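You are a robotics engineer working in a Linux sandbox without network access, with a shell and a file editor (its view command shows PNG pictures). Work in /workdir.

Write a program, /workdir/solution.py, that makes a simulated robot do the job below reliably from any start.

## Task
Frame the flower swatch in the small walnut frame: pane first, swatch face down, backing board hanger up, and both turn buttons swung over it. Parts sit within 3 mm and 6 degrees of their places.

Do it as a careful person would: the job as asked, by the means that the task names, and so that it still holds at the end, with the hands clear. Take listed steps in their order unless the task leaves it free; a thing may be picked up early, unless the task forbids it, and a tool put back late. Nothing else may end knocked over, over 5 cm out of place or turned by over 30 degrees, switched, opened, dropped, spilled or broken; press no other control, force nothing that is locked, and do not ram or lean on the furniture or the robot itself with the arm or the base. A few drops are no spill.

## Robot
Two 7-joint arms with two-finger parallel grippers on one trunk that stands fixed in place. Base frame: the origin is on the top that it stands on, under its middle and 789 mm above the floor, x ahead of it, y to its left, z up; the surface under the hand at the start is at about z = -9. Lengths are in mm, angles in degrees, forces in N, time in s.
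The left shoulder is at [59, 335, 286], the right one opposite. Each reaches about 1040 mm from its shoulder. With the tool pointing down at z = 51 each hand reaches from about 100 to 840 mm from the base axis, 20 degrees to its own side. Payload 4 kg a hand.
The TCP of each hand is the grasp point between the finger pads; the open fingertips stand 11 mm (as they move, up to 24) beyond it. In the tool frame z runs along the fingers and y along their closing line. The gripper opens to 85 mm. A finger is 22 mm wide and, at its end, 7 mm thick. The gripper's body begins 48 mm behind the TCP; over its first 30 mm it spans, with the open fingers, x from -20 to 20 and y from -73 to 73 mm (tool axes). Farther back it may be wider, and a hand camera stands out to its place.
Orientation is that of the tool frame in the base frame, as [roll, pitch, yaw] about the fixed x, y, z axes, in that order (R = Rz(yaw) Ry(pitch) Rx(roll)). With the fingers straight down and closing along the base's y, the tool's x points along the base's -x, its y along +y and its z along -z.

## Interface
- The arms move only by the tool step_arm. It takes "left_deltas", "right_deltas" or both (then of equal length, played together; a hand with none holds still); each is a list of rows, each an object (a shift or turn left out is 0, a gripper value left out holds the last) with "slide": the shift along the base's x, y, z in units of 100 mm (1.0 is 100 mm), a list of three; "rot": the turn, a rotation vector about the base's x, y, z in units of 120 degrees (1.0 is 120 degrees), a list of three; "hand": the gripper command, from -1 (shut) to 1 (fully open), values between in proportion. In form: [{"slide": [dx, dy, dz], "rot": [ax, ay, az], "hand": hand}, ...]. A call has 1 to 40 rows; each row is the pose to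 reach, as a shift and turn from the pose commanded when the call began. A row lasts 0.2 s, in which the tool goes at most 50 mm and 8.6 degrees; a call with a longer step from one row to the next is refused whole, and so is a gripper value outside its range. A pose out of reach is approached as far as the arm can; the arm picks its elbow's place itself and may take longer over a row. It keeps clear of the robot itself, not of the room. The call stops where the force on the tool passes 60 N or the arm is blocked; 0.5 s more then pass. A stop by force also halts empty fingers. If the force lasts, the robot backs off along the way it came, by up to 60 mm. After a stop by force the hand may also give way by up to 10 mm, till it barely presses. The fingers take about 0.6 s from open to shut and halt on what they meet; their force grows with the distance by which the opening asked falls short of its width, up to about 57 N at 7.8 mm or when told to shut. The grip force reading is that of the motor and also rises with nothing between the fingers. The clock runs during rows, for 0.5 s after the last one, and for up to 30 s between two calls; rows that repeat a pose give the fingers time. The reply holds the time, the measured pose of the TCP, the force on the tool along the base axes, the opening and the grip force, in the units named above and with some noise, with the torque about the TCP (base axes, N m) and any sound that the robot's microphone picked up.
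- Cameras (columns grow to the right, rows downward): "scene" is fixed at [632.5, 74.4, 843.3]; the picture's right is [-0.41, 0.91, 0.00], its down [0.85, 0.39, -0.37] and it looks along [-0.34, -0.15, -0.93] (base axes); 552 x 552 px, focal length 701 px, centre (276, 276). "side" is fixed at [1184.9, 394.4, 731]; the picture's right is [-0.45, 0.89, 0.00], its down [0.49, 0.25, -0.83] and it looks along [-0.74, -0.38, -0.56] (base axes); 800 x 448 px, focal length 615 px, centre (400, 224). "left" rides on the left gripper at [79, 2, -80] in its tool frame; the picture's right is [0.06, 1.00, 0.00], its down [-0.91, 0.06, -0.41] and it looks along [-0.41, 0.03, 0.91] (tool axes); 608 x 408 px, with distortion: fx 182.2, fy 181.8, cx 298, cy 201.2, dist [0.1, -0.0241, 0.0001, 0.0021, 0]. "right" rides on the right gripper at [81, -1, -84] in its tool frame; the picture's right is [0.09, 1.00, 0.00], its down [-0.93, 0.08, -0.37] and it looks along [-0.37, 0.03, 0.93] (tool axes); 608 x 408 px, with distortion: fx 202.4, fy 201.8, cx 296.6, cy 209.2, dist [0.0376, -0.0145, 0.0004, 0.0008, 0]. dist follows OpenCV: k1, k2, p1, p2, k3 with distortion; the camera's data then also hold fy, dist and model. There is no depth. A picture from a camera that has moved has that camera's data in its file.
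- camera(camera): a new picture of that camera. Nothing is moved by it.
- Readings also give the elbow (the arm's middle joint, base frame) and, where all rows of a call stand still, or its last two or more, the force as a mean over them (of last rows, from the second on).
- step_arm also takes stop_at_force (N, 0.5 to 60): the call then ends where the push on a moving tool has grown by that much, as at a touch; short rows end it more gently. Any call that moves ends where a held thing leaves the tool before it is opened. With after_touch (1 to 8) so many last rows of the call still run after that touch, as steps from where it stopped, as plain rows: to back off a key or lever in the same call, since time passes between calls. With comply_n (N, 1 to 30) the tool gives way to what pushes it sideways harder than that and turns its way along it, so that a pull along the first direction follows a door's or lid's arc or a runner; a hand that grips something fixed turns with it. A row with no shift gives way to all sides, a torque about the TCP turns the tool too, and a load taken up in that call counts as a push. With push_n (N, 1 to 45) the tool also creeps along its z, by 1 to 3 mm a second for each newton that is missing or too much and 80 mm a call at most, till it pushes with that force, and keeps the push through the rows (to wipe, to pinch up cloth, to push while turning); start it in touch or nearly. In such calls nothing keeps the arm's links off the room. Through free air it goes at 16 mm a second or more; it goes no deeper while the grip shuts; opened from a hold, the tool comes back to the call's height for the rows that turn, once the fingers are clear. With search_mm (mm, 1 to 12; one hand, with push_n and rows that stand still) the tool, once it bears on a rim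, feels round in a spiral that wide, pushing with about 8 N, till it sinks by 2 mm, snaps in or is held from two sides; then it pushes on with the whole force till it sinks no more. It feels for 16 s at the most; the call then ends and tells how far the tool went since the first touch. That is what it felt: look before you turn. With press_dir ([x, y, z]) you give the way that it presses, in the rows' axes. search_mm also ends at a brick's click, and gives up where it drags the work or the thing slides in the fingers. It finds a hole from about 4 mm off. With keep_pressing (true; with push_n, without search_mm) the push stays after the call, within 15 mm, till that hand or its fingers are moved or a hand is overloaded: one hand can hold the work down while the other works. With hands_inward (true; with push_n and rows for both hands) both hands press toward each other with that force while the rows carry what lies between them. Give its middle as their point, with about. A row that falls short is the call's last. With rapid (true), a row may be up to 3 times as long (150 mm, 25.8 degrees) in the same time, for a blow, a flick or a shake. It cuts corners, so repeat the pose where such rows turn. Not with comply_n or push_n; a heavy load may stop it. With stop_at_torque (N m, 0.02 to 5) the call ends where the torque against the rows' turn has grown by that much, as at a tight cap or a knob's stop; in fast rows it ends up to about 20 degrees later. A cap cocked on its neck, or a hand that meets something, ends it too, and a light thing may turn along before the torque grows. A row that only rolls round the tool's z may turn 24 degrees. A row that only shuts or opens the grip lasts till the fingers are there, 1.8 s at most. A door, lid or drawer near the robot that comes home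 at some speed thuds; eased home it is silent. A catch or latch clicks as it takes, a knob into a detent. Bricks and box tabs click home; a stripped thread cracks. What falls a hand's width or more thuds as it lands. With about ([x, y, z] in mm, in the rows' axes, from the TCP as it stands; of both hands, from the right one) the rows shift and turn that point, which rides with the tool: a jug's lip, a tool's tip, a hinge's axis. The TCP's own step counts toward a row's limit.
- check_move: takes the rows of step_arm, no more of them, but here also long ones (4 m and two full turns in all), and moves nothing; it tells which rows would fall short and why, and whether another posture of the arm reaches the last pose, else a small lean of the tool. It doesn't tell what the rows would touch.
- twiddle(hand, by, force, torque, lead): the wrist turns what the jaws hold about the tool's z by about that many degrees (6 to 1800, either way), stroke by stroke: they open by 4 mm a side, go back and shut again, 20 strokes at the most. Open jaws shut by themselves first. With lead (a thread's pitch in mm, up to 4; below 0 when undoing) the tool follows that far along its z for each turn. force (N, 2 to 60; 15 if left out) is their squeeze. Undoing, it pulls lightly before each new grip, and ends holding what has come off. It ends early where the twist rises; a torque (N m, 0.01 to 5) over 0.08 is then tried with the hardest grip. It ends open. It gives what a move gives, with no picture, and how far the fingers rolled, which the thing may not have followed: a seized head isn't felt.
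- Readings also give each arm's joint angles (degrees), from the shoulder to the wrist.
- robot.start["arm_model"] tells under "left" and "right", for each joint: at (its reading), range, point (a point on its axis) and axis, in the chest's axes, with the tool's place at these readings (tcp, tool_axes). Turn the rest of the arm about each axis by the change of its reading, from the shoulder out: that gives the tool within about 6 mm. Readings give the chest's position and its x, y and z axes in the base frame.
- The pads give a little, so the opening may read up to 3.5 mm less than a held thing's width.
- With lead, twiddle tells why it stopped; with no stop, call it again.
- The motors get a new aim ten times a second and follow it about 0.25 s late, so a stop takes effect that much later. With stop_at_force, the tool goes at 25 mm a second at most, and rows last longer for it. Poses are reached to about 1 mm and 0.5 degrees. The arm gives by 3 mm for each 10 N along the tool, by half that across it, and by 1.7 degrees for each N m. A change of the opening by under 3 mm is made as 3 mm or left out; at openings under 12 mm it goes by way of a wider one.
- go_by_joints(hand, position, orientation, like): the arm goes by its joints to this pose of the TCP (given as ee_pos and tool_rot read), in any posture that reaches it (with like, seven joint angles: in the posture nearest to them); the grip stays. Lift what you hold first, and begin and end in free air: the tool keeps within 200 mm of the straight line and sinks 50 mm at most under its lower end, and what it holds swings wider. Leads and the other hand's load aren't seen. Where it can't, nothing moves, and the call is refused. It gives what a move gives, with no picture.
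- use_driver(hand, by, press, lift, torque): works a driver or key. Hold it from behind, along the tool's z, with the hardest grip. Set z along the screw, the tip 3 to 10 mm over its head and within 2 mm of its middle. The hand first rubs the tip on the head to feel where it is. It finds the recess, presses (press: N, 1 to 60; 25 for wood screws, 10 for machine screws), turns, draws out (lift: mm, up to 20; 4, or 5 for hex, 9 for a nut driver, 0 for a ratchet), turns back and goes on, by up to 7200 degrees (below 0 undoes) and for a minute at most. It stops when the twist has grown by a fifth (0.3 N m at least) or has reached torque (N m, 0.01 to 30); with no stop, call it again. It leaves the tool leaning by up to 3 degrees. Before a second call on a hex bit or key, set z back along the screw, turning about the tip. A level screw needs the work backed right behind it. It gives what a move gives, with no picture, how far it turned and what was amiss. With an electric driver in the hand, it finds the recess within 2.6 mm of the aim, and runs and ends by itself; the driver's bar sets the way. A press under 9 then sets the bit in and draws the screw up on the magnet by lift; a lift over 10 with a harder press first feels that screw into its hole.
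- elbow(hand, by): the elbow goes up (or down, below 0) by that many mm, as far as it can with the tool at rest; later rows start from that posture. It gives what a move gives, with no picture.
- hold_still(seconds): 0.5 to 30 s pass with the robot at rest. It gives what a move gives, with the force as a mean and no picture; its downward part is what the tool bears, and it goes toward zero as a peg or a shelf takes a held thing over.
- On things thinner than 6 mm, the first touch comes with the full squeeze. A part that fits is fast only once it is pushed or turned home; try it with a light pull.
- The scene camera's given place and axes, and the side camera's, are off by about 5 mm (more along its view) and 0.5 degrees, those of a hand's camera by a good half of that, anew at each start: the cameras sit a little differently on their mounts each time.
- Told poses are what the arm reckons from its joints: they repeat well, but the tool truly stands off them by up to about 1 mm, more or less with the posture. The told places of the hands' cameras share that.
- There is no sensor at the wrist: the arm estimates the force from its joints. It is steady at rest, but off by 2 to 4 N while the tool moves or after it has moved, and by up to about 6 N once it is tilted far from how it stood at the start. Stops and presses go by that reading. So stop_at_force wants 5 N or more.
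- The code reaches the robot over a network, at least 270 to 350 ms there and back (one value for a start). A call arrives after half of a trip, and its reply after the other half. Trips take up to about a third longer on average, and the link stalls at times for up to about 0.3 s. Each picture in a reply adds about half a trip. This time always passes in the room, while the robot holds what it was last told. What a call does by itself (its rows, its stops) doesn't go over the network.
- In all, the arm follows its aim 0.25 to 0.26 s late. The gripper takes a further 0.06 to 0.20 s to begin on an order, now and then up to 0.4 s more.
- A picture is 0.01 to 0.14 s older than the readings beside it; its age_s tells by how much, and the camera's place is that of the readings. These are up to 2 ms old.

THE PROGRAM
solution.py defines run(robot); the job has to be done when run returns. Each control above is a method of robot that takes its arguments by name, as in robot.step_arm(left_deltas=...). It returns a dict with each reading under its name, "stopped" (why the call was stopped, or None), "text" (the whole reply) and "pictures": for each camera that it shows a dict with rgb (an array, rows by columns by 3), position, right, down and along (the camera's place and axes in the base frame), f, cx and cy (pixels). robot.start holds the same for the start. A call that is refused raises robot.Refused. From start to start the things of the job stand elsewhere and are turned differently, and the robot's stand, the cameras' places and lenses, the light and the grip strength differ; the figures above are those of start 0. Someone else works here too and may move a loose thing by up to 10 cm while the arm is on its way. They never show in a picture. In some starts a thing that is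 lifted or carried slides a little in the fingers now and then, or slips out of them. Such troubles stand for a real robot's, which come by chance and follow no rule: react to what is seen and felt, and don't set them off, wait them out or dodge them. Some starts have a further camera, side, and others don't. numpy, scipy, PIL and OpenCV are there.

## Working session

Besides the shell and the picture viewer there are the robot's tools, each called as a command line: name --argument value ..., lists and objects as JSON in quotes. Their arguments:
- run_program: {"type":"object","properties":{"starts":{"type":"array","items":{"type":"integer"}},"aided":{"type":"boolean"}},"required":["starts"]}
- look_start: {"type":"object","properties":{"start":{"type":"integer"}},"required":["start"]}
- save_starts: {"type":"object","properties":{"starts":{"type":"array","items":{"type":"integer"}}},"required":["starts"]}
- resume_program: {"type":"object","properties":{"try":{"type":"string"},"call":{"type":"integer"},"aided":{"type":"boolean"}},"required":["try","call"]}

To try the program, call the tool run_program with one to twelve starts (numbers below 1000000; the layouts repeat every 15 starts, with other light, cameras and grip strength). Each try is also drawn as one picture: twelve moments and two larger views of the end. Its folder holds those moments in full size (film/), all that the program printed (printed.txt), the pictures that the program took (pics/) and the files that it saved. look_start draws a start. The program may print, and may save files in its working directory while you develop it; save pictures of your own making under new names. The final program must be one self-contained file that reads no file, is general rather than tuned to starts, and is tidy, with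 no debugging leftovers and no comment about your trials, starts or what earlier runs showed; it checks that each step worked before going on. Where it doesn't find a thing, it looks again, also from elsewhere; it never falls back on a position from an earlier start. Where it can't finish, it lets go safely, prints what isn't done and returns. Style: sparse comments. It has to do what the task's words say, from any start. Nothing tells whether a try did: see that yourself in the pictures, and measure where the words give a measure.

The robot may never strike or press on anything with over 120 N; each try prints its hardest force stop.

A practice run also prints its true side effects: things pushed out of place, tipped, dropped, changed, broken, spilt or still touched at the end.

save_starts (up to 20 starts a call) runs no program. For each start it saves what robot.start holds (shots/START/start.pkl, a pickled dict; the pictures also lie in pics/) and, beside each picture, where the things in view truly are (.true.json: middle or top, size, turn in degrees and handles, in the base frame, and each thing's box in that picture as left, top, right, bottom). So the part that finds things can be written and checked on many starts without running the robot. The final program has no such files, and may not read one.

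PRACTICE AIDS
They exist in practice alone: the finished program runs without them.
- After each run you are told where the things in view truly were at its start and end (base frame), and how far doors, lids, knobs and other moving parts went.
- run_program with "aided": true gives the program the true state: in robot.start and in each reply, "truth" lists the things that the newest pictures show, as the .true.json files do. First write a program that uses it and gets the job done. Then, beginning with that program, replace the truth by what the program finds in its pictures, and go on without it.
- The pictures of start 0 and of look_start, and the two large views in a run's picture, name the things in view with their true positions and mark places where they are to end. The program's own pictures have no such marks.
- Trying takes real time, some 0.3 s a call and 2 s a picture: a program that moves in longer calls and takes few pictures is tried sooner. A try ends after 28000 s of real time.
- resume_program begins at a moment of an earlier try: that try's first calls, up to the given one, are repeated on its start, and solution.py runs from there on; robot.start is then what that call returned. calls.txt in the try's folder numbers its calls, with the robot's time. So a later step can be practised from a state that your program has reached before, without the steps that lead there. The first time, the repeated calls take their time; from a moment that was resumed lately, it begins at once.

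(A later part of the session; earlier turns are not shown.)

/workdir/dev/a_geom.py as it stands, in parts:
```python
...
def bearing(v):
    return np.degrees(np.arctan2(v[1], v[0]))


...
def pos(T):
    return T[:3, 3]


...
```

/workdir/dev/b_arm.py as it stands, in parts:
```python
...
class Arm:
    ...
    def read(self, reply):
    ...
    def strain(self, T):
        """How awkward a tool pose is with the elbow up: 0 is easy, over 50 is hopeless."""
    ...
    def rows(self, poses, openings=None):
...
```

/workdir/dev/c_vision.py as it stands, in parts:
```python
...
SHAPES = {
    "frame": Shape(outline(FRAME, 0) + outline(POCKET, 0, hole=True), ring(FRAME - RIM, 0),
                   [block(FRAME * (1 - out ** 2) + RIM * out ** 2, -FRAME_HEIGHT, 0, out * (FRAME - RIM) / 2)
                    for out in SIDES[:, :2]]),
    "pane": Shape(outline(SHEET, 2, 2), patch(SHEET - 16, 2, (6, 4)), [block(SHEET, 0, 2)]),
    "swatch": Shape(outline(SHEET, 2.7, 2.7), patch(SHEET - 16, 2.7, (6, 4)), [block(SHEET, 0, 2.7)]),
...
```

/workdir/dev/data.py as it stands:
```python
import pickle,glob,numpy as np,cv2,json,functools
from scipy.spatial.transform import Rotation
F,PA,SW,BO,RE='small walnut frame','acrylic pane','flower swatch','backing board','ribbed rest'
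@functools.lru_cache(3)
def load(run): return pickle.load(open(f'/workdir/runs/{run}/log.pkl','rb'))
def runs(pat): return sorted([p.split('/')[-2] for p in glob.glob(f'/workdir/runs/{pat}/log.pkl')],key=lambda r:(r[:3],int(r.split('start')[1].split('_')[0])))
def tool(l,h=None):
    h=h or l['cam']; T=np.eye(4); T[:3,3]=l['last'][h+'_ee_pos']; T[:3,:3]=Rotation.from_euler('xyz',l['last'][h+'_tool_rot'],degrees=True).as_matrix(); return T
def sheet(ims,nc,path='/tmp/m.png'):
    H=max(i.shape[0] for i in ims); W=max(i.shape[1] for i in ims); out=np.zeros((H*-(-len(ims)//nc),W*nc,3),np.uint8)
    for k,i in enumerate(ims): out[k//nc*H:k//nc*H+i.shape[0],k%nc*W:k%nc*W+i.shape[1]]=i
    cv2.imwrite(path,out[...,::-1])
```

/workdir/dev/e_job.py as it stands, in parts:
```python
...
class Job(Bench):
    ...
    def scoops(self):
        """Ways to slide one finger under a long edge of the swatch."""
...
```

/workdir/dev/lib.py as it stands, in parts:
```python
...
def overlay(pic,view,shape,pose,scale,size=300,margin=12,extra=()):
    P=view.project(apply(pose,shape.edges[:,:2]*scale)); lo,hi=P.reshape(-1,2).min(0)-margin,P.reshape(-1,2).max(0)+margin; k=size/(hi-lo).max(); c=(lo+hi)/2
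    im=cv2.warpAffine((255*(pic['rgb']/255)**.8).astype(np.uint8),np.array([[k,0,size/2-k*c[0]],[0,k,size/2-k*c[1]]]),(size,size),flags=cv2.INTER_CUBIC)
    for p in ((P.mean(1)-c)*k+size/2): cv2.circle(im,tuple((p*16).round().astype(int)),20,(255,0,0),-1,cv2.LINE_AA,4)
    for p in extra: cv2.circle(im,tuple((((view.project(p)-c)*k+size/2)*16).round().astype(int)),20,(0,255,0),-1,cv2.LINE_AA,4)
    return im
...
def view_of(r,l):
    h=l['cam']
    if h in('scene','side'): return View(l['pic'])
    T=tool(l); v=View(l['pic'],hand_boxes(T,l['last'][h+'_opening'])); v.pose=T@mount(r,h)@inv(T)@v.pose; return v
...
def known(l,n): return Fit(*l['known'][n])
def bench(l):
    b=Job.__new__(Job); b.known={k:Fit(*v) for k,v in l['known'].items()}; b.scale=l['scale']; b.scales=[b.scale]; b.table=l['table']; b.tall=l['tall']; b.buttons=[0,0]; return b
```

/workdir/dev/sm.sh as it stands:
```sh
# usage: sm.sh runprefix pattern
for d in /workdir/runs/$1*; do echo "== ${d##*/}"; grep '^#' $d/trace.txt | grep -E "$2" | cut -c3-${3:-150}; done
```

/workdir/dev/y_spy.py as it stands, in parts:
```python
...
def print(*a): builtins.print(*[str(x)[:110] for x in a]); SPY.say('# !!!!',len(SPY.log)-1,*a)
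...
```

run_program --starts '[0,1,2,4,5,6,7,9,12,13,14,76]' --aided true

```text
start 0: the program ran to its end; ended at 381 s after 194 calls; force stops 0; side effects: none; picture: runs/011_start0/film.png
truly, at the start (base frame, mm): small walnut frame middle [413.0, 30.0, -2.0], turned -134.0 degrees; acrylic pane middle [581.0, -33.0, 7.0], turned -33.0 degrees; flower swatch middle [440.0, -157.0, 8.0], turned 131.0 degrees; backing board middle [582.0, -38.0, 15.0], turned 75.0 degrees; left turn button middle [443.0, 75.0, 9.0], turned to 0.0 degrees (shut 90.0, open 0.0); pen pot middle [278.0, -240.0, 40.0], turned 163.0 degrees; small canvas middle [277.0, 166.0, 0.0], turned 48.0 degrees; teal dotted cotton middle [277.0, 167.0, -9.0], its own corners [[287.0, -27.0, -9.0], [469.0, 173.0, -9.0], [269.0, 357.0, -9.0], [87.0, 157.0, -8.0]], 100% lying open; ribbed rest middle [508.0, -98.0, -1.0], turned 41.0 degrees; right turn button middle [384.0, -14.0, 9.0], turned to 0.0 degrees (shut 90.0, open 0.0); sponge middle [188.0, 390.0, 7.0]
truly, at the end (base frame, mm): small walnut frame middle [410.0, 37.0, -2.0], turned -131.0 degrees; acrylic pane middle [411.0, 37.0, -4.0], turned 50.0 degrees; flower swatch middle [410.0, 37.0, -2.0], turned -130.0 degrees; backing board middle [410.0, 37.0, 7.0], turned 50.0 degrees; right turn button middle [383.0, 4.0, 9.0], turned to 87.6 degrees (shut 90.0, open 0.0); left turn button middle [438.0, 69.0, 9.0], turned to 88.9 degrees (shut 90.0, open 0.0); ribbed rest middle [507.0, -100.0, -1.0], turned 41.0 degrees; small canvas middle [277.0, 166.0, 0.0], turned 48.0 degrees; teal dotted cotton middle [277.0, 167.0, -9.0], its own corners [[287.0, -27.0, -9.0], [469.0, 173.0, -9.0], [269.0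, 357.0, -9.0], [87.0, 157.0, -8.0]], 100% lying open; pen pot middle [278.0, -240.0, 40.0], turned 163.0 degrees; sponge middle [188.0, 390.0, 7.0]
truly, parts that move: left turn button turns from 90 (shut) to 0 (open) degrees: 0 at the start, 0 to 88.9 on the way, 88.9 at the end; right turn button turns from 90 (shut) to 0 (open) degrees: 0 at the start, 0 to 87.8 on the way, 87.6 at the end
Trying again: the swatch is no longer where it was
The swatch is framed.

start 1: the program ran to its end; ended at 335 s after 179 calls; force stops 0; side effects: none; picture: runs/011_start1/film.png
truly, at the start (base frame, mm): small walnut frame middle [399.0, -21.0, 1.0], turned -127.0 degrees; acrylic pane middle [553.0, -7.0, 11.0], turned -25.0 degrees; flower swatch middle [456.0, -144.0, 12.0], turned 146.0 degrees; backing board middle [345.0, 71.0, 2.0], turned 46.0 degrees; left turn button middle [423.0, 28.0, 13.0], turned to 0.0 degrees (shut 90.0, open 0.0); ribbed rest middle [502.0, -76.0, 2.0], turned 56.0 degrees; right turn button middle [375.0, -70.0, 13.0], turned to 0.0 degrees (shut 90.0, open 0.0); pen pot middle [285.0, -262.0, 44.0], turned -125.0 degrees; small canvas middle [259.0, 178.0, 3.0], turned 52.0 degrees; teal dotted cotton middle [259.0, 179.0, -5.0], its own corners [[283.0, -14.0, -5.0], [449.0, 199.0, -5.0], [237.0, 368.0, -5.0], [70.0, 155.0, -5.0]], 100% lying open
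truly, at the end (base frame, mm): small walnut frame middle [398.0, -19.0, 1.0], turned -127.0 degrees; acrylic pane middle [397.0, -19.0, 0.0], turned 53.0 degrees; flower swatch middle [397.0, -19.0, 2.0], turned -127.0 degrees; backing board middle [397.0, -19.0, 11.0], turned 53.0 degrees; right turn button middle [372.0, -54.0, 13.0], turned to 88.3 degrees (shut 90.0, open 0.0); left turn button middle [425.0, 15.0, 13.0], turned to 91.9 degrees (shut 90.0, open 0.0); ribbed rest middle [502.0, -76.0, 2.0], turned 56.0 degrees; pen pot middle [285.0, -262.0, 44.0], turned -125.0 degrees; small canvas middle [259.0, 178.0, 3.0], turned 52.0 degrees; teal dotted cotton middle [259.0, 179.0, -5.0], its own corners [[283.0, -14.0, -5.0], [449.0, 199.0, -5.0], [237.0, 368.0, -5.0], [70.0, 155.0, -5.0]], 100% lying open
truly, parts that move: left turn button turns from 90 (shut) to 0 (open) degrees: 0 at the start, 0 to 91.9 on the way, 91.9 at the end; right turn button turns from 90 (shut) to 0 (open) degrees: 0 at the start, 0 to 88.3 on the way, 88.3 at the end
Trying again: stopped in row 12 (left hand): the held thing left the tool; the commanded pose is now the measu
The swatch is framed.

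start 2: the program ran to its end; ended at 556 s after 301 calls; force stops 0; side effects: none; picture: runs/011_start2/film.png
truly, at the start (base frame, mm): small walnut frame middle [385.0, -15.0, 7.0], turned 39.0 degrees; acrylic pane middle [494.0, -95.0, 18.0], turned -48.0 degrees; flower swatch middle [341.0, -183.0, 19.0], turned 120.0 degrees; backing board middle [358.0, -21.0, 22.0], turned -19.0 degrees; ribbed rest middle [419.0, -137.0, 9.0], turned 30.0 degrees; right turn button middle [421.0, 27.0, 19.0], turned to 0.0 degrees (shut 90.0, open 0.0); left turn button middle [350.0, -57.0, 19.0], turned to 0.0 degrees (shut 90.0, open 0.0); small canvas middle [202.0, 159.0, 8.0], turned 34.0 degrees; teal dotted cotton middle [203.0, 160.0, 0.0], its own corners [[165.0, -31.0, 0.0], [390.0, 120.0, 0.0], [240.0, 346.0, 0.0], [15.0, 195.0, 1.0]], 100% lying open
truly, at the end (base frame, mm): small walnut frame middle [385.0, -14.0, 7.0], turned 39.0 degrees; acrylic pane middle [386.0, -14.0, 5.0], turned -141.0 degrees; flower swatch middle [385.0, -14.0, 8.0], turned -141.0 degrees; backing board middle [240.0, -83.0, 7.0], turned -19.0 degrees; right turn button middle [421.0, 28.0, 19.0], turned to 0.0 degrees (shut 90.0, open 0.0); left turn button middle [349.0, -57.0, 19.0], turned to 0.0 degrees (shut 90.0, open 0.0); ribbed rest middle [418.0, -138.0, 9.0], turned 30.0 degrees; small canvas middle [202.0, 159.0, 8.0], turned 34.0 degrees; teal dotted cotton middle [203.0, 160.0, 0.0], its own corners [[165.0, -31.0, 0.0], [390.0, 120.0, 0.0], [240.0, 346.0, 0.0], [15.0, 195.0, 1.0]], 100% lying open; sponge middle [196.0, 437.0, 16.0]
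truly, parts that move: right turn button turns from 90 (shut) to 0 (open) degrees: 0 at the start, 0 to 0 on the way, 0 at the end; left turn button turns from 90 (shut) to 0 (open) degrees: 0 at the start, 0 to 0 on the way, 0 at the end
Not done: seating the swatch, seating the board, swinging both buttons over the board

start 4: the program ran to its end; ended at 465 s after 366 calls; force stops 0; side effects: none; picture: runs/011_start4/film.png
truly, at the start (base frame, mm): small walnut frame middle [357.0, -182.0, 3.0], turned 18.0 degrees; acrylic pane middle [378.0, -309.0, 15.0], turned 103.0 degrees; flower swatch middle [213.0, -302.0, 15.0], turned 88.0 degrees; backing board middle [378.0, -226.0, 18.0], turned 85.0 degrees; right turn button middle [401.0, -157.0, 14.0], turned to 0.0 degrees (shut 90.0, open 0.0); ribbed rest middle [297.0, -305.0, 5.0], turned -2.0 degrees; small canvas middle [262.0, 22.0, 5.0], turned 14.0 degrees; left turn button middle [312.0, -206.0, 14.0], turned to 0.0 degrees (shut 90.0, open 0.0); teal dotted cotton middle [263.0, 23.0, -3.0], its own corners [[162.0, -143.0, -3.0], [425.0, -80.0, -3.0], [363.0, 185.0, -3.0], [100.0, 121.0, -3.0]], 100% lying open
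truly, at the end (base frame, mm): small walnut frame middle [357.0, -181.0, 3.0], turned 18.0 degrees; acrylic pane middle [357.0, -181.0, 1.0], turned -162.0 degrees; flower swatch middle [213.0, -303.0, 15.0], turned 88.0 degrees; backing board middle [92.0, -179.0, 3.0], turned 130.0 degrees; left turn button middle [312.0, -206.0, 14.0], turned to 0.0 degrees (shut 90.0, open 0.0); ribbed rest middle [297.0, -306.0, 5.0], turned -2.0 degrees; right turn button middle [402.0, -157.0, 14.0], turned to 0.0 degrees (shut 90.0, open 0.0); small canvas middle [262.0, 22.0, 5.0], turned 14.0 degrees; teal dotted cotton middle [263.0, 23.0, -3.0], its own corners [[162.0, -143.0, -3.0], [425.0, -80.0, -3.0], [363.0, 185.0, -3.0], [100.0, 121.0, -3.0]], 100% lying open; pen pot middle [-150.0, -394.0, 46.0], turned 125.0 degrees
truly, parts that move: right turn button turns from 90 (shut) to 0 (open) degrees: 0 at the start, 0 to 0 on the way, 0 at the end; left turn button turns from 90 (shut) to 0 (open) degrees: 0 at the start, 0 to 0 on the way, 0 at the end
Trying again: neither hand can get under the swatch
Trying again: neither hand can get under the swatch
Trying again: neither hand can get under the swatch
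Trying again: neither hand can get under the swatch
Trying again: neither hand can get under the swatch
Trying again: neither hand can get under the swatch
Trying again: neither hand can get under the swatch
Trying again: neither hand can get under the swatch
Trying again: neither hand can get under the swatch
Trying again: neither hand can get under the swatch
Trying again: neither hand can get under the swatch
Trying again: neither hand can get under the swatch
Not done: seating the swatch, seating the board, swinging both buttons over the board

start 5: the program ran to its end; ended at 365 s after 189 calls; force stops 0; side effects: none; picture: runs/011_start5/film.png
truly, at the start (base frame, mm): small walnut frame middle [359.0, -95.0, 6.0], turned 39.0 degrees; acrylic pane middle [496.0, -143.0, 15.0], turned 132.0 degrees; flower swatch middle [346.0, -237.0, 15.0], turned 122.0 degrees; backing board middle [420.0, -222.0, 22.0], turned -150.0 degrees; right turn button middle [394.0, -52.0, 18.0], turned to 0.0 degrees (shut 90.0, open 0.0); pen pot middle [248.0, -332.0, 48.0], turned 59.0 degrees; ribbed rest middle [424.0, -189.0, 6.0], turned 32.0 degrees; left turn button middle [323.0, -137.0, 18.0], turned to 0.0 degrees (shut 90.0, open 0.0); small canvas middle [255.0, 106.0, 8.0], turned 37.0 degrees; teal dotted cotton middle [255.0, 107.0, -1.0], its own corners [[228.0, -85.0, -1.0], [444.0, 77.0, -1.0], [282.0, 295.0, -1.0], [66.0, 133.0, 0.0]], 100% lying open
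truly, at the end (base frame, mm): small walnut frame middle [358.0, -94.0, 6.0], turned 40.0 degrees; acrylic pane middle [358.0, -94.0, 4.0], turned -140.0 degrees; flower swatch middle [357.0, -94.0, 7.0], turned -141.0 degrees; backing board middle [358.0, -94.0, 15.0], turned -140.0 degrees; left turn button middle [325.0, -122.0, 18.0], turned to 88.9 degrees (shut 90.0, open 0.0); right turn button middle [391.0, -66.0, 18.0], turned to 89.4 degrees (shut 90.0, open 0.0); ribbed rest middle [424.0, -189.0, 6.0], turned 32.0 degrees; pen pot middle [248.0, -332.0, 48.0], turned 59.0 degrees; small canvas middle [255.0, 106.0, 8.0], turned 37.0 degrees; teal dotted cotton middle [255.0, 107.0, -1.0], its own corners [[228.0, -85.0, -1.0], [444.0, 77.0, -1.0], [282.0, 295.0, -1.0], [66.0, 133.0, 0.0]], 100% lying open
truly, parts that move: right turn button turns from 90 (shut) to 0 (open) degrees: 0 at the start, 0 to 89.4 on the way, 89.4 at the end; left turn button turns from 90 (shut) to 0 (open) degrees: 0 at the start, 0 to 89 on the way, 88.9 at the end
The swatch is framed.

start 6: the program ran to its end; ended at 796 s after 382 calls; force stops 0; side effects: none; picture: runs/011_start6/film.png
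truly, at the start (base frame, mm): small walnut frame middle [373.0, -105.0, 5.0], turned 29.0 degrees; acrylic pane middle [457.0, -243.0, 17.0], turned 102.0 degrees; flower swatch middle [272.0, -273.0, 17.0], turned 100.0 degrees; backing board middle [200.0, -326.0, 6.0], turned 106.0 degrees; right turn button middle [416.0, -67.0, 18.0], turned to 0.0 degrees (shut 90.0, open 0.0); left turn button middle [329.0, -142.0, 18.0], turned to 0.0 degrees (shut 90.0, open 0.0); ribbed rest middle [362.0, -257.0, 7.0], turned 10.0 degrees; small canvas middle [245.0, 78.0, 7.0], turned 19.0 degrees; teal dotted cotton middle [246.0, 79.0, -1.0], its own corners [[159.0, -95.0, -1.0], [415.0, -10.0, -1.0], [331.0, 248.0, -1.0], [75.0, 163.0, -1.0]], 100% lying open
truly, at the end (base frame, mm): small walnut frame middle [373.0, -105.0, 5.0], turned 29.0 degrees; acrylic pane middle [373.0, -105.0, 4.0], turned 30.0 degrees; flower swatch middle [374.0, -105.0, 6.0], turned 30.0 degrees; backing board middle [200.0, -328.0, 6.0], turned 107.0 degrees; ribbed rest middle [359.0, -258.0, 7.0], turned 10.0 degrees; left turn button middle [329.0, -143.0, 18.0], turned to 0.0 degrees (shut 90.0, open 0.0); right turn button middle [416.0, -68.0, 18.0], turned to 0.0 degrees (shut 90.0, open 0.0); small canvas middle [245.0, 78.0, 7.0], turned 19.0 degrees; teal dotted cotton middle [246.0, 79.0, -1.0], its own corners [[159.0, -95.0, -1.0], [415.0, -10.0, -1.0], [331.0, 248.0, -1.0], [75.0, 163.0, -1.0]], 100% lying open
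truly, parts that move: right turn button turns from 90 (shut) to 0 (open) degrees: 0 at the start, 0 to 0 on the way, 0 at the end; left turn button turns from 90 (shut) to 0 (open) degrees: 0 at the start, 0 to 0 on the way, 0 at the end
Trying again: the fingers did not close on the board
Trying again: the fingers did not close on the board
Trying again: the fingers did not close on the board
Trying again: the fingers did not close on the board
Trying again: the fingers did not close on the board
Trying again: the fingers did not close on the board
Trying again: the fingers did not close on the board
Trying again: the fingers did not close on the board
Trying again: the fingers did not close on the board
Trying again: the fingers did not close on the board
Trying again: the fingers did not close on the board
Trying again: the fingers did not close on the board
Not done: seating the board, swinging both buttons over the board

start 7: the program ran to its end; ended at 432 s after 226 calls; force stops 0; side effects: none; picture: runs/011_start7/film.png
truly, at the start (base frame, mm): small walnut frame middle [424.0, 17.0, 3.0], turned -105.0 degrees; acrylic pane middle [603.0, 111.0, 12.0], turned -28.0 degrees; flower swatch middle [525.0, -36.0, 13.0], turned 153.0 degrees; backing board middle [554.0, 124.0, 18.0], turned 139.0 degrees; right turn button middle [420.0, -36.0, 14.0], turned to 0.0 degrees (shut 90.0, open 0.0); left turn button middle [428.0, 69.0, 14.0], turned to 0.0 degrees (shut 90.0, open 0.0); ribbed rest middle [562.0, 37.0, 4.0], turned 63.0 degrees; small canvas middle [251.0, 196.0, 5.0], turned 61.0 degrees; teal dotted cotton middle [251.0, 197.0, -3.0], its own corners [[304.0, 10.0, -3.0], [436.0, 245.0, -3.0], [201.0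, 380.0, -3.0], [68.0, 144.0, -3.0]], 100% lying open
truly, at the end (base frame, mm): small walnut frame middle [426.0, 13.0, 3.0], turned -105.0 degrees; acrylic pane middle [427.0, 13.0, 1.0], turned -106.0 degrees; flower swatch middle [427.0, 13.0, 4.0], turned 75.0 degrees; backing board middle [427.0, 12.0, 12.0], turned 75.0 degrees; right turn button middle [415.0, -28.0, 14.0], turned to 89.3 degrees (shut 90.0, open 0.0); left turn button middle [437.0, 53.0, 14.0], turned to 90.2 degrees (shut 90.0, open 0.0); ribbed rest middle [562.0, 37.0, 4.0], turned 63.0 degrees; small canvas middle [251.0, 196.0, 5.0], turned 61.0 degrees; teal dotted cotton middle [251.0, 197.0, -3.0], its own corners [[304.0, 10.0, -3.0], [436.0, 245.0, -3.0], [201.0, 380.0, -3.0], [68.0, 144.0, -3.0]], 100% lying open
truly, parts that move: right turn button turns from 90 (shut) to 0 (open) degrees: 0 at the start, 0 to 89.4 on the way, 89.3 at the end; left turn button turns from 90 (shut) to 0 (open) degrees: 0 at the start, 0 to 90.2 on the way, 90.2 at the end
The swatch is framed.

start 9: the program ran to its end; ended at 408 s after 333 calls; force stops 0; side effects: none; picture: runs/011_start9/film.png
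truly, at the start (base frame, mm): small walnut frame middle [250.0, -216.0, 1.0], turned 10.0 degrees; acrylic pane middle [459.0, -295.0, 12.0], turned -67.0 degrees; flower swatch middle [284.0, -325.0, 12.0], turned 100.0 degrees; backing board middle [199.0, -377.0, 1.0], turned -96.0 degrees; glue bottle middle [439.0, -120.0, 82.0], turned 114.0 degrees; right turn button middle [302.0, -196.0, 13.0], turned to 0.0 degrees (shut 90.0, open 0.0); small canvas middle [277.0, 17.0, 3.0], turned 14.0 degrees; ribbed rest middle [373.0, -309.0, 2.0], turned 10.0 degrees; teal dotted cotton middle [277.0, 17.0, -6.0], its own corners [[177.0, -149.0, -6.0], [440.0, -84.0, -6.0], [376.0, 180.0, -6.0], [114.0, 114.0, -5.0]], 100% lying open; left turn button middle [198.0, -235.0, 13.0], turned to 0.0 degrees (shut 90.0, open 0.0)
truly, at the end (base frame, mm): small walnut frame middle [250.0, -216.0, 1.0], turned 10.0 degrees; acrylic pane middle [251.0, -216.0, -1.0], turned 9.0 degrees; flower swatch middle [284.0, -325.0, 12.0], turned 100.0 degrees; backing board middle [199.0, -377.0, 1.0], turned -96.0 degrees; right turn button middle [302.0, -196.0, 13.0], turned to 0.0 degrees (shut 90.0, open 0.0); left turn button middle [198.0, -235.0, 13.0], turned to 0.0 degrees (shut 90.0, open 0.0); ribbed rest middle [373.0, -309.0, 2.0], turned 10.0 degrees; glue bottle middle [439.0, -120.0, 82.0], turned 114.0 degrees; small canvas middle [277.0, 17.0, 3.0], turned 14.0 degrees; teal dotted cotton middle [277.0, 17.0, -6.0], its own corners [[177.0, -149.0, -6.0], [440.0, -84.0, -6.0], [376.0, 180.0, -6.0], [114.0, 114.0, -5.0]], 100% lying open
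truly, parts that move: right turn button turns from 90 (shut) to 0 (open) degrees: 0 at the start, 0 to 0 on the way, 0 at the end; left turn button turns from 90 (shut) to 0 (open) degrees: 0 at the start, 0 to 0 on the way, 0 at the end
Trying again: neither hand can get under the swatch
Trying again: neither hand can get under the swatch
Trying again: neither hand can get under the swatch
Trying again: neither hand can get under the swatch
Trying again: neither hand can get under the swatch
Trying again: neither hand can get under the swatch
Trying again: neither hand can get under the swatch
Trying again: neither hand can get under the swatch
Trying again: neither hand can get under the swatch
Trying again: neither hand can get under the swatch
Trying again: neither hand can get under the swatch
Trying again: neither hand can get under the swatch
Not done: seating the swatch, seating the board, swinging both buttons over the board

start 12: the program ran to its end; ended at 670 s after 434 calls; force stops 0; side effects: none; picture: runs/011_start12/film.png
truly, at the start (base frame, mm): small walnut frame middle [357.0, -200.0, -3.0], turned 12.0 degrees; acrylic pane middle [420.0, -307.0, 8.0], turned -88.0 degrees; flower swatch middle [231.0, -334.0, 9.0], turned 98.0 degrees; backing board middle [294.0, -170.0, 11.0], turned 93.0 degrees; small canvas middle [260.0, 18.0, -1.0], turned 14.0 degrees; teal dotted cotton middle [260.0, 19.0, -10.0], its own corners [[158.0, -146.0, -10.0], [421.0, -84.0, -10.0], [361.0, 180.0, -10.0], [97.0, 118.0, -9.0]], 100% lying open; right turn button middle [407.0, -180.0, 8.0], turned to 0.0 degrees (shut 90.0, open 0.0); left turn button middle [307.0, -221.0, 8.0], turned to 0.0 degrees (shut 90.0, open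 0.0); ribbed rest middle [325.0, -322.0, -1.0], turned 8.0 degrees; sponge middle [298.0, 302.0, 6.0]
truly, at the end (base frame, mm): small walnut frame middle [357.0, -201.0, -3.0], turned 12.0 degrees; acrylic pane middle [358.0, -200.0, -5.0], turned 13.0 degrees; flower swatch middle [358.0, -200.0, -2.0], turned -167.0 degrees; backing board middle [357.0, -201.0, 6.0], turned -167.0 degrees; left turn button middle [316.0, -210.0, 8.0], turned to 89.7 degrees (shut 90.0, open 0.0); right turn button middle [399.0, -191.0, 8.0], turned to 89.6 degrees (shut 90.0, open 0.0); ribbed rest middle [319.0, -323.0, -1.0], turned 8.0 degrees; small canvas middle [260.0, 18.0, -1.0], turned 14.0 degrees; teal dotted cotton middle [260.0, 19.0, -10.0], its own corners [[158.0, -146.0, -10.0], [421.0, -84.0, -10.0], [361.0, 180.0, -10.0], [97.0, 118.0, -9.0]], 100% lying open
truly, parts that move: right turn button turns from 90 (shut) to 0 (open) degrees: 0 at the start, 0 to 89.6 on the way, 89.6 at the end; left turn button turns from 90 (shut) to 0 (open) degrees: 0 at the start, 0 to 89.8 on the way, 89.7 at the end
Trying again: neither hand can get under the swatch
Trying again: neither hand can get under the swatch
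Trying again: neither hand can get under the swatch
Trying again: neither hand can get under the swatch
Trying again: neither hand can get under the swatch
Trying again: neither hand can get under the swatch
Trying again: neither hand can get under the swatch
Trying again: neither hand can get under the swatch
Trying again: neither hand can get under the swatch
Trying again: neither hand can get under the swatch
The swatch is framed.

start 13: the program ran to its end; ended at 408 s after 344 calls; force stops 0; side effects: none; picture: runs/011_start13/film.png
truly, at the start (base frame, mm): small walnut frame middle [308.0, -204.0, 5.0], turned -22.0 degrees; acrylic pane middle [362.0, -340.0, 15.0], turned -111.0 degrees; flower swatch middle [189.0, -321.0, 15.0], turned 84.0 degrees; backing board middle [312.0, -285.0, 20.0], turned -38.0 degrees; right turn button middle [357.0, -213.0, 15.0], turned to 0.0 degrees (shut 90.0, open 0.0); small canvas middle [283.0, 20.0, 6.0], turned 6.0 degrees; teal dotted cotton middle [284.0, 20.0, -1.0], its own corners [[161.0, -130.0, -1.0], [430.0, -103.0, -1.0], [405.0, 167.0, -1.0], [136.0, 140.0, -1.0]], 100% lying open; left turn button middle [258.0, -194.0, 15.0], turned to 0.0 degrees (shut 90.0, open 0.0); ribbed rest middle [276.0, -331.0, 6.0], turned -6.0 degrees; sponge middle [392.0, 222.0, 15.0]
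truly, at the end (base frame, mm): small walnut frame middle [307.0, -203.0, 5.0], turned -22.0 degrees; acrylic pane middle [307.0, -203.0, 3.0], turned -22.0 degrees; flower swatch middle [189.0, -321.0, 15.0], turned 84.0 degrees; backing board middle [129.0, -186.0, 5.0], turned -38.0 degrees; sponge middle [392.0, 222.0, 15.0]; ribbed rest middle [276.0, -331.0, 6.0], turned -6.0 degrees; small canvas middle [283.0, 20.0, 6.0], turned 6.0 degrees
truly, parts that move: right turn button turns from 90 (shut) to 0 (open) degrees: 0 at the start, 0 to 0 on the way, 0 at the end; left turn button turns from 90 (shut) to 0 (open) degrees: 0 at the start, 0 to 0 on the way, 0 at the end
Trying again: neither hand can get under the swatch
Trying again: neither hand can get under the swatch
Trying again: neither hand can get under the swatch
Trying again: neither hand can get under the swatch
Trying again: neither hand can get under the swatch
Trying again: neither hand can get under the swatch
Trying again: neither hand can get under the swatch
Trying again: neither hand can get under the swatch
Trying again: neither hand can get under the swatch
Trying again: neither hand can get under the swatch
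Trying again: neither hand can get under the swatch
Trying again: neither hand can get under the swatch
Not done: seating the swatch, seating the board, swinging both buttons over the board

start 14: the program ran to its end; ended at 847 s after 335 calls; force stops 0; side effects: none; picture: runs/011_start14/film.png
truly, at the start (base frame, mm): small walnut frame middle [204.0, -288.0, 0.0], turned -18.0 degrees; acrylic pane middle [362.0, -455.0, 9.0], turned 104.0 degrees; flower swatch middle [172.0, -457.0, 10.0], turned 92.0 degrees; backing board middle [234.0, -207.0, 14.0], turned 27.0 degrees; glue bottle middle [406.0, -299.0, 80.0], turned 126.0 degrees; pen pot middle [431.0, -66.0, 42.0], turned 136.0 degrees; ribbed rest middle [266.0, -453.0, 1.0], turned 2.0 degrees; teal dotted cotton middle [294.0, -104.0, -7.0], its own corners [[155.0, -241.0, -7.0], [426.0, -242.0, -7.0], [429.0, 29.0, -7.0], [159.0, 31.0, -7.0]], 100% lying open; small canvas middle [250.0, -67.0, 1.0], turned -1.0 degrees; sponge middle [404.0, 142.0, 9.0]; right turn button middle [255.0, -294.0, 10.0], turned to 0.0 degrees (shut 90.0, open 0.0); left turn button middle [154.0, -282.0, 10.0], turned to 0.0 degrees (shut 90.0, open 0.0)
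truly, at the end (base frame, mm): small walnut frame middle [204.0, -288.0, 0.0], turned -18.0 degrees; acrylic pane middle [89.0, -196.0, -6.0], turned -156.0 degrees; flower swatch middle [173.0, -459.0, 10.0], turned 91.0 degrees; backing board middle [-34.0, -184.0, -1.0], turned 26.0 degrees; left turn button middle [154.0, -282.0, 10.0], turned to 0.0 degrees (shut 90.0, open 0.0); right turn button middle [255.0, -294.0, 10.0], turned to 0.0 degrees (shut 90.0, open 0.0); glue bottle middle [406.0, -299.0, 80.0], turned 126.0 degrees; sponge middle [404.0, 142.0, 9.0]; ribbed rest middle [267.0, -458.0, 1.0], turned 1.0 degrees; small canvas middle [250.0, -67.0, 1.0], turned -1.0 degrees; teal dotted cotton middle [294.0, -104.0, -7.0], its own corners [[155.0, -241.0, -7.0], [426.0, -242.0, -7.0], [429.0, 29.0, -7.0], [159.0, 31.0, -7.0]], 100% lying open; pen pot middle [431.0, -66.0, 42.0], turned 136.0 degrees
truly, parts that move: right turn button turns from 90 (shut) to 0 (open) degrees: 0 at the start, 0 to 0 on the way, 0 at the end; left turn button turns from 90 (shut) to 0 (open) degrees: 0 at the start, 0 to 0 on the way, 0 at the end
Trying again: stopped in row 24 (left hand): the held thing left the tool; the commanded pose is now the measu
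Trying again: the board is no longer where it was
Trying again: a pose was out of reach
Trying again: a pose was out of reach
Trying again: a pose was out of reach
Trying again: a pose was out of reach
Trying again: a pose was out of reach
Trying again: a pose was out of reach
Trying again: a pose was out of reach
Trying again: a pose was out of reach
Trying again: a pose was out of reach
Trying again: stopped in row 32 (right hand): the held thing left the tool; the commanded pose is now the meas
Not done: seating the pane, seating the swatch, seating the board, swinging both buttons over the board

start 76: the program ran to its end; ended at 297 s after 158 calls; force stops 0; side effects: none; picture: runs/011_start76/film.png
truly, at the start (base frame, mm): small walnut frame middle [399.0, -21.0, 1.0], turned -127.0 degrees; acrylic pane middle [553.0, -7.0, 11.0], turned -25.0 degrees; flower swatch middle [456.0, -144.0, 12.0], turned 146.0 degrees; backing board middle [346.0, 70.0, 2.0], turned 46.0 degrees; left turn button middle [423.0, 28.0, 13.0], turned to 0.0 degrees (shut 90.0, open 0.0); pen pot middle [285.0, -262.0, 44.0], turned -125.0 degrees; small canvas middle [259.0, 178.0, 3.0], turned 52.0 degrees; teal dotted cotton middle [259.0, 179.0, -5.0], its own corners [[283.0, -14.0, -5.0], [449.0, 199.0, -5.0], [237.0, 368.0, -5.0], [70.0, 155.0, -5.0]], 100% lying open; ribbed rest middle [502.0, -76.0, 2.0], turned 56.0 degrees; right turn button middle [375.0, -70.0, 13.0], turned to 0.0 degrees (shut 90.0, open 0.0)
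truly, at the end (base frame, mm): small walnut frame middle [399.0, -25.0, 1.0], turned -126.0 degrees; acrylic pane middle [399.0, -24.0, 0.0], turned 54.0 degrees; flower swatch middle [400.0, -25.0, 2.0], turned 55.0 degrees; backing board middle [400.0, -25.0, 11.0], turned 55.0 degrees; right turn button middle [374.0, -60.0, 13.0], turned to 89.1 degrees (shut 90.0, open 0.0); left turn button middle [425.0, 10.0, 13.0], turned to 90.1 degrees (shut 90.0, open 0.0); ribbed rest middle [501.0, -77.0, 2.0], turned 56.0 degrees; pen pot middle [285.0, -262.0, 44.0], turned -125.0 degrees; small canvas middle [259.0, 178.0, 3.0], turned 52.0 degrees; teal dotted cotton middle [259.0, 179.0, -5.0], its own corners [[283.0, -14.0, -5.0], [449.0, 199.0, -5.0], [237.0, 368.0, -5.0], [70.0, 155.0, -5.0]], 100% lying open
truly, parts that move: left turn button turns from 90 (shut) to 0 (open) degrees: 0 at the start, 0 to 90.2 on the way, 90.1 at the end; right turn button turns from 90 (shut) to 0 (open) degrees: 0 at the start, 0 to 89.1 on the way, 89.1 at the end
The swatch is framed.
```

```bash
cd /workdir/dev && sh sm.sh 011_start2 'swatch|lay_in|pinched' 130 | head -12; sh sm.sh 011_start6 'board' 130 | head -5; grep -A7 -m1 'approach:board' <(grep -A12 -m1 '# .* approach:board' ../runs/011_start6/trace.txt) | cut -c1-150; for s in 4 9 13; do echo == $s; grep -B40 -m1 'neither hand' ../runs/011_start$s/trace.txt | grep check_move | cut -c14-200 | sed -E 's/[0-9]+(\.[0-9]+)?/N/g' | sort | uniq -c; done
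```

```text
== 011_start2
0 survey ['board', 'swatch', 'pane', 'frame', 'rest']
13 survey ['board', 'pane', 'swatch', 'frame', 'rest']
24 find:swatch sup0.98 s1.014 err[ 0.4  0.5 -0.5] yaw0.5 tilt0.2/0
25 approach:swatch right
25 pinched 3.1 [ 0.7  2.3 -8.4]
25 pinched 2.8 [  0.3   0.4 -22.5]
26 pinched 2.8 [  0.8   0.5 -22.2]
26 lay_in
28 find:swatch sup0.85 s1.010 err[ 0.4 -0.4  0.3] yaw-0.4 tilt3.7/180 REL [ 0.8 -0.4  1.4] -0.3 3.7
28 nudge:swatch
30 find:swatch sup0.83 s1.006 err[ 0.4 -0.2  1. ] yaw-0.4 tilt3.6/180 REL [ 0.8 -0.3  1.9] -0.3 3.6
== 011_start6
0 survey ['board', 'swatch', 'pane', 'frame', 'rest']
30 find:board sup0.96 s1.037 err[-0.4 -0.4  1.4] yaw0.3 tilt0.3/0
31 approach:board left
!!!! 31 Trying again: the fingers did not close on the board
# 31 approach:board left
   take:board l 5 t 276.1 [205.1, -324.4, 42.6] F [1.4, 0.7, 0.2] o 45.1 0.2 [ 69  65  -4  48 -13  68 -82]
   take:board l 8 t 278.5 [205.2, -324.4, 29.8] F [0.8, 1.6, 0.4] o 45.1 0.0 [ 69  66  -4  48 -13  67 -82]
   take:board l 2 t 280.0 [205.2, -324.5, 30.9] F [0.5, 1.4, 0.1] o 29.5 0.1 [ 69  66  -4  48 -13  67 -82]
   take:board l 3 t 281.7 [205.3, -324.6, 30.8] F [0.4, 2.1, 2.6] o 29.2 30.9 [ 69  66  -4  48 -13  67 -82]
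# !!!! 31 Trying again: the fingers did not close on the board
   back_off l 2 t 283.2 [205.3, -324.8, 30.2] F [0.8, 0.4, 1.0] o 41.2 0.0 [ 69  66  -4  48 -13  67 -82]
   back_off l 5 t 285.1 [205.5, -324.8, 60.6] F [3.0, 1.0, -0.7] o 41.2 0.2 [ 69  64  -4  47 -13  70 -83]
== 4
      1  l N every row is in reach
      2  l N left hand would fall short: row N, N, N, N, N, N, N, N (row N: the arm would meet the other arm; short by N mm and N degrees; another posture of the arm reaches the last po
      4  l N left hand would fall short: row N, N, N, N, N, N, N, N, N, N (row N: the arm would meet the other arm; short by N mm and N degrees; another posture of the arm reaches the 
      1  l N left hand would fall short: row N, N, N, N, N, N, N, N, N, N, N, N, N, N, N, N, N, N, N, N, N, N (row N: the arm would meet the other arm; short by N mm and N.
      1  l N left hand would fall short: row N, N, N, N, N, N, N, N, N, N, N, N, N, N, N, N, N, N, N, N, N, N, N, N (row N: the arm would meet the other arm; short by N m
      1  l N left hand would fall short: row N, N, N, N, N, N, N, N, N, N, N, N, N, N, N, N, N, N, N, N, N, N, N, N (row N: the arm would meet the other arm; short by N mm 
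      1  l N left hand would fall short: row N, N, N, N, N, N, N, N, N, N, N, N, N, N, N, N, N, N, N, N, N, N, N, N (row N: the arm would meet the other arm; short by N mm a
      2  l N left hand would fall short: row N, N, N, N, N, N, N, N, N, N, N, N, N, N, N, N, N, N, N, N, N, N, N, N, N, N (row N: the arm would meet the other arm; short by
      1  r N every row is in reach
== 9
      2  l N every row is in reach
      2  l N left hand would fall short: row N, N, N, N, N, N, N (row N: the arm would meet the other arm; short by N mm and N degrees; another posture of the arm reaches the last pose)
      2  l N left hand would fall short: row N, N, N, N, N, N, N, N, N, N, N (row N: the arm would meet the other arm; short by N mm and N degrees; another posture of the arm reaches th
      2  l N left hand would fall short: row N, N, N, N, N, N, N, N, N, N, N (row N: the arm would meet the other arm; short by N mm and N degrees; another posture of the arm reaches the
      1  l N left hand would fall short: row N, N, N, N, N, N, N, N, N, N, N, N, N, N, N, N (row N: the arm would meet the other arm; short by N mm and N degrees; another posture o
      1  l N left hand would fall short: row N, N, N, N, N, N, N, N, N, N, N, N, N, N, N, N, N, N, N (row N: the arm would meet the other arm; short by N mm and N degrees; ano
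      2  l N left hand would fall short: row N, N, N, N, N, N, N, N, N, N, N, N, N, N, N, N, N, N, N, N, N, N, N, N, N, N, N, N (row N: the arm would meet the other arm; sho
      1  l N left hand would fall short: row N, N, N, N, N, N, N, N, N, N, N, N, N, N, N, N, N, N, N, N, N, N, N, N, N, N, N, N, N, N, N, N, N (row N: the arm would me
      1  l N left hand would fall short: row N, N, N, N, N, N, N, N, N, N, N, N, N, N, N, N, N, N, N, N, N, N, N, N, N, N, N, N, N, N, N, N, N, N (row N: the arm woul
== 13
      2  l N every row is in reach
      2  l N left hand would fall short: row N, N, N, N, N, N, N, N, N, N, N, N, N, N, N (row N: the arm would meet the other arm; short by N mm and N degrees; another posture of t
      2  l N left hand would fall short: row N, N, N, N, N, N, N, N, N, N, N, N, N, N, N, N (row N: the arm would meet the other arm; short by N mm and N degrees; another posture
      2  l N left hand would fall short: row N, N, N, N, N, N, N, N, N, N, N, N, N, N, N, N, N (row N: the arm would meet the other arm; short by N mm and N degrees; another postur
      1  l N left hand would fall short: row N, N, N, N, N, N, N, N, N, N, N, N, N, N, N, N, N, N, N, N, N, N, N, N, N, N, N, N (row N: the arm would meet the other arm; s
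      1  l N left hand would fall short: row N, N, N, N, N, N, N, N, N, N, N, N, N, N, N, N, N, N, N, N, N, N, N, N, N, N, N, N, N (row N: the arm would meet the other a
      1  l N left hand would fall short: row N, N, N, N, N, N, N, N, N, N, N, N, N, N, N, N, N, N, N, N, N, N, N, N, N, N, N, N, N (row N: the arm would meet the other ar
      1  l N left hand would fall short: row N, N, N, N, N, N, N, N, N, N, N, N, N, N, N, N, N, N, N, N, N, N, N, N, N, N, N, N, N, N (row N: the arm would meet the other
      2  l N left hand would fall short: row N, N, N, N, N, N, N, N, N, N, N, N, N, N, N, N, N, N, N, N, N, N, N, N, N, N, N, N, N, N, N (row N: the arm would meet the 
```

```bash
cd /workdir/dev && cat >> lib.py <<'E'
class FakeRobot:
    def __init__(s,start,last): s.start=dict(pickle.load(open(f'/workdir/shots/{start%15}/start.pkl','rb'))); s.start.update(last)
def arms_of(r,l): R=FakeRobot(int(r.split('start')[1].split('_')[0]),l['last']); return [Arm(R,'left'),Arm(R,'right')]
E
cat > q.py <<'E'
exec(open('/workdir/dev/lib.py').read())
import re
for r in ('011_start4','011_start9','011_start12'):
    L=load(r); l=[l for l in L if l['tag']=='/find:swatch'][2]; b=bench(l); A=arms_of(r,l)
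    print(r,pos(b.known['swatch'].pose),[ (round(bearing(s.ahead)),s.slope,s.side,[int(a.strain(p[0])) for a in A]) for c,p,s in b.scoops()])
    t=open(f'/workdir/runs/{r}/trace.txt').read().split('\n'); i=[k for k,x in enumerate(t) if 'neither' in x or 'approach:swatch' in x][0 if r[-2:]!='12' else 10]
    o=[]
    for x in t[i-(14 if r[-2:]!='12' else 4):i+3]:
        m=re.search(r'check_move (.) (\d+) .*short: row ([\d, ]+) \(row (\d+): ([^;]*); short by ([\d.]+)',x)
        if m: rows=m[3].split(', '); o.append(f"{m[1]}{m[2]}:{rows[0]}-{rows[-1]}({m[5][-9:]},{m[6]})")
        elif ' t ' in x: o.append(x[:140].strip())
    print(*o)
E
python q.py
```

```text
011_start4 [ 213.   -303.13   14.04] [(-2, 35, -1, [8, 100]), (-2, 35, 1, [9, 100]), (-2, 44, -1, [4, 100]), (-2, 44, 1, [6, 100]), (-2, 53, -1, [1, 100]), (-2, 53, 1, [4, 100]), (178, 35, -1, [100, 0]), (178, 35, 1, [100, 0]), (178, 44, -1, [100, 0]), (178, 44, 1, [100, 0]), (178, 53, -1, [100, 0]), (178, 53, 1, [100, 0])]
l19:4-13(other arm,15.0) l20:4-13(other arm,15.0) l18:5-12(other arm,25.0) l19:5-12(other arm,25.0) l19:4-13(other arm,22.0) l20:4-13(other arm,22.0) l34:6-34(other arm,9.0) l32:5-30(other arm,9.0) l34:6-34(other arm,15.0) l32:5-30(other arm,14.0) l33:7-33(other arm,18.0) l31:6-29(other arm,22.0)
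011_start9 [ 283.86 -324.78   10.34] [(10, 35, -1, [5, 100]), (10, 35, 1, [8, 100]), (10, 44, -1, [2, 100]), (10, 44, 1, [5, 100]), (10, 53, -1, [1, 100]), (10, 53, 1, [4, 100]), (-170, 35, -1, [100, 0]), (-170, 35, 1, [100, 0]), (-170, 44, -1, [100, 0]), (-170, 44, 1, [100, 0]), (-170, 53, -1, [100, 0]), (-170, 53, 1, [100, 0])]
l19:3-13(other arm,1.0) l20:3-13(other arm,1.0) l15:3-9(other arm,8.0) l16:3-9(other arm,8.0) l35:5-23(other arm,3.0) l33:4-19(other arm,1.0) l19:3-13(other arm,5.0) l20:3-13(other arm,5.0) l34:3-30(other arm,0.0) l34:3-30(other arm,2.0)
011_start12 [ 230.71 -334.14    8.1 ] [(8, 35, -1, [10, 100]), (8, 35, 1, [13, 100]), (8, 44, -1, [5, 100]), (8, 44, 1, [8, 100]), (8, 53, -1, [2, 100]), (8, 53, 1, [5, 100]), (-172, 35, -1, [100, 0]), (-172, 35, 1, [100, 0]), (-172, 44, -1, [100, 0]), (-172, 44, 1, [100, 0]), (-172, 53, -1, [100, 0]), (-172, 53, 1, [100, 0])]
l 25 t 481.9 [434.0, 333.8, 285.7] F [0.1, 1.3, 1.6] o 85.2 0.0 [ 38  13  48 100 -10  72  73] approach:swatch r 2 t 484.0 [244.8, -655.7, 285.5] F [-0.5, 1.6, 0.6] o 16.3 0.0 [-93  14 -40  98  10  71  50] approach:swatch r 26 t 490.0 [275.4, -328.3, 43.2] F [1.0, 0.3, 1.6] o 16.3 0.0 [  -7   59  -17  101   13   78 -102]
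```

```bash
cd /workdir/dev && sh sm.sh 011 'find:(swatch|board|pane).*REL' 200 | sed -E 's/ s[01]\.[0-9]+ err.*tilt/ t/; s/find://; s/ +/ /g' | awk '/==/{n=0} n++<6' | tr '\n' ';' | sed 's/==/\n/g'; cat > q.py <<'E'
exec(open('/workdir/dev/lib.py').read())
r='011_start2'; L=load(r); ims=[]
for i in (27,28):
    l=L[i]; v=view_of(r,l); k=known(L[29],'swatch'); ims.append(overlay(l['pic'],v,SHAPES['swatch'],k.pose,k.scale,480))
sheet(ims,2); print(L[28]['truth'][SW])
E
python q.py
```

```text
 011_start0;25 pane sup0.97 t0.7/0 REL [0.7 0.1 0.6] -0.2 0.7;36 swatch sup0.89 t1.5/180 REL [-0.7 0.3 1.2] -0.0 1.5;43 board sup0.96 t1.6/0 REL [-0.2 0.1 1.6] 0.1 1.6;
 011_start1;17 pane sup0.99 t0.8/0 REL [-0.1 0.2 0.8] -0.2 0.8;28 swatch sup0.86 t1.4/180 REL [-0.2 0.5 0.9] -0.1 1.4;36 board sup0.97 t1.6/0 REL [-0.6 0. 1.1] 0.0 1.6;
 011_start12;24 pane sup0.98 t0.8/0 REL [0.1 0.2 0.6] -0.0 0.8;76 swatch sup0.89 t0.5/180 REL [0.3 0.5 1.3] -0.0 0.5;84 board sup0.95 t1.9/0 REL [-0.2 -0.2 1.5] -0.1 1.9;
 011_start13;24 pane sup1.00 t0.2/0 REL [ 0.4 -0.1 1.1] -0.1 0.2;
 011_start14;
 011_start2;10 board sup0.97 t2.7/2 REL [-25.1 13.1 6. ] -57.6 2.7;22 pane sup0.98 t0.3/0 REL [ 0.8 -0.6 1. ] 0.1 0.3;28 swatch sup0.85 t3.7/180 REL [ 0.8 -0.4 1.4] -0.3 3.7;30 swatch sup0.83 t3.6/180 REL [ 0.8 -0.3 1.9] -0.3 3.6;32 swatch sup0.85 t3.6/180 REL [ 0.8 -0.3 1.8] -0.3 3.6;
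 011_start4;25 pane sup0.99 t9.6/11 REL [0.6 3.7 4.4] -0.3 9.6;27 pane sup0.96 t0.4/0 REL [0.8 0.1 0.2] 0.0 0.4;
 011_start5;17 pane sup0.99 t1.5/0 REL [ 0. -0.2 1.6] 0.1 1.5;30 swatch sup0.88 t1.9/180 REL [-0.6 0.6 1. ] 0.0 1.9;38 board sup0.98 t2.0/0 REL [-0.8 -0.1 0.9] -0.2 2.0;
 011_start6;17 pane sup0.99 t1.2/0 REL [0.5 0.1 1.2] 0.3 1.2;24 swatch sup0.91 t5.1/175 REL [2.4 0. 4.2] 0.8 5.1;26 swatch sup0.97 t4.7/175 REL [1.3 0.2 5. ] 0.5 4.7;28 swatch sup0.91 t0.8/180 REL [1. 0.1 0.2] 0.2 0.8;
 011_start7;24 pane sup0.96 t1.7/0 REL [-1.2 -1.1 8.6] -0.5 1.7;26 pane sup0.96 t1.9/0 REL [-1.3 -0.8 8.9] -0.4 1.9;28 pane sup0.99 t0.7/0 REL [ 0.4 -0.5 0.3] -0.1 0.7;34 swatch sup0.92 t1.9/180 REL [ 0.4 -0.5 0.4] -0.1 1.9;42 board sup0.96 t1.7/0 REL [-0.3 -0.5 0.8] -0.2 1.7;
 011_start76;17 pane sup0.99 t0.2/0 REL [0.1 0.3 0.2] -0.3 0.2;23 swatch sup0.97 t1.8/180 REL [-0.2 -0.4 0.9] 0.0 1.8;31 board sup0.96 t2.0/0 REL [ 0.5 -0.2 1.1] 0.6 2.0;
 011_start9;21 pane sup0.98 t0.3/0 REL [0.6 0.2 0.6] -0.1 0.3;{'name': 'flower swatch', 'centre': [385.0, -14.0, 8.0], 'size': [87.0, 55.0, 3.0], 'yaw': -141.0, 'tilt': 180, 'foot_top_z': [6.0, 9.0]}
```

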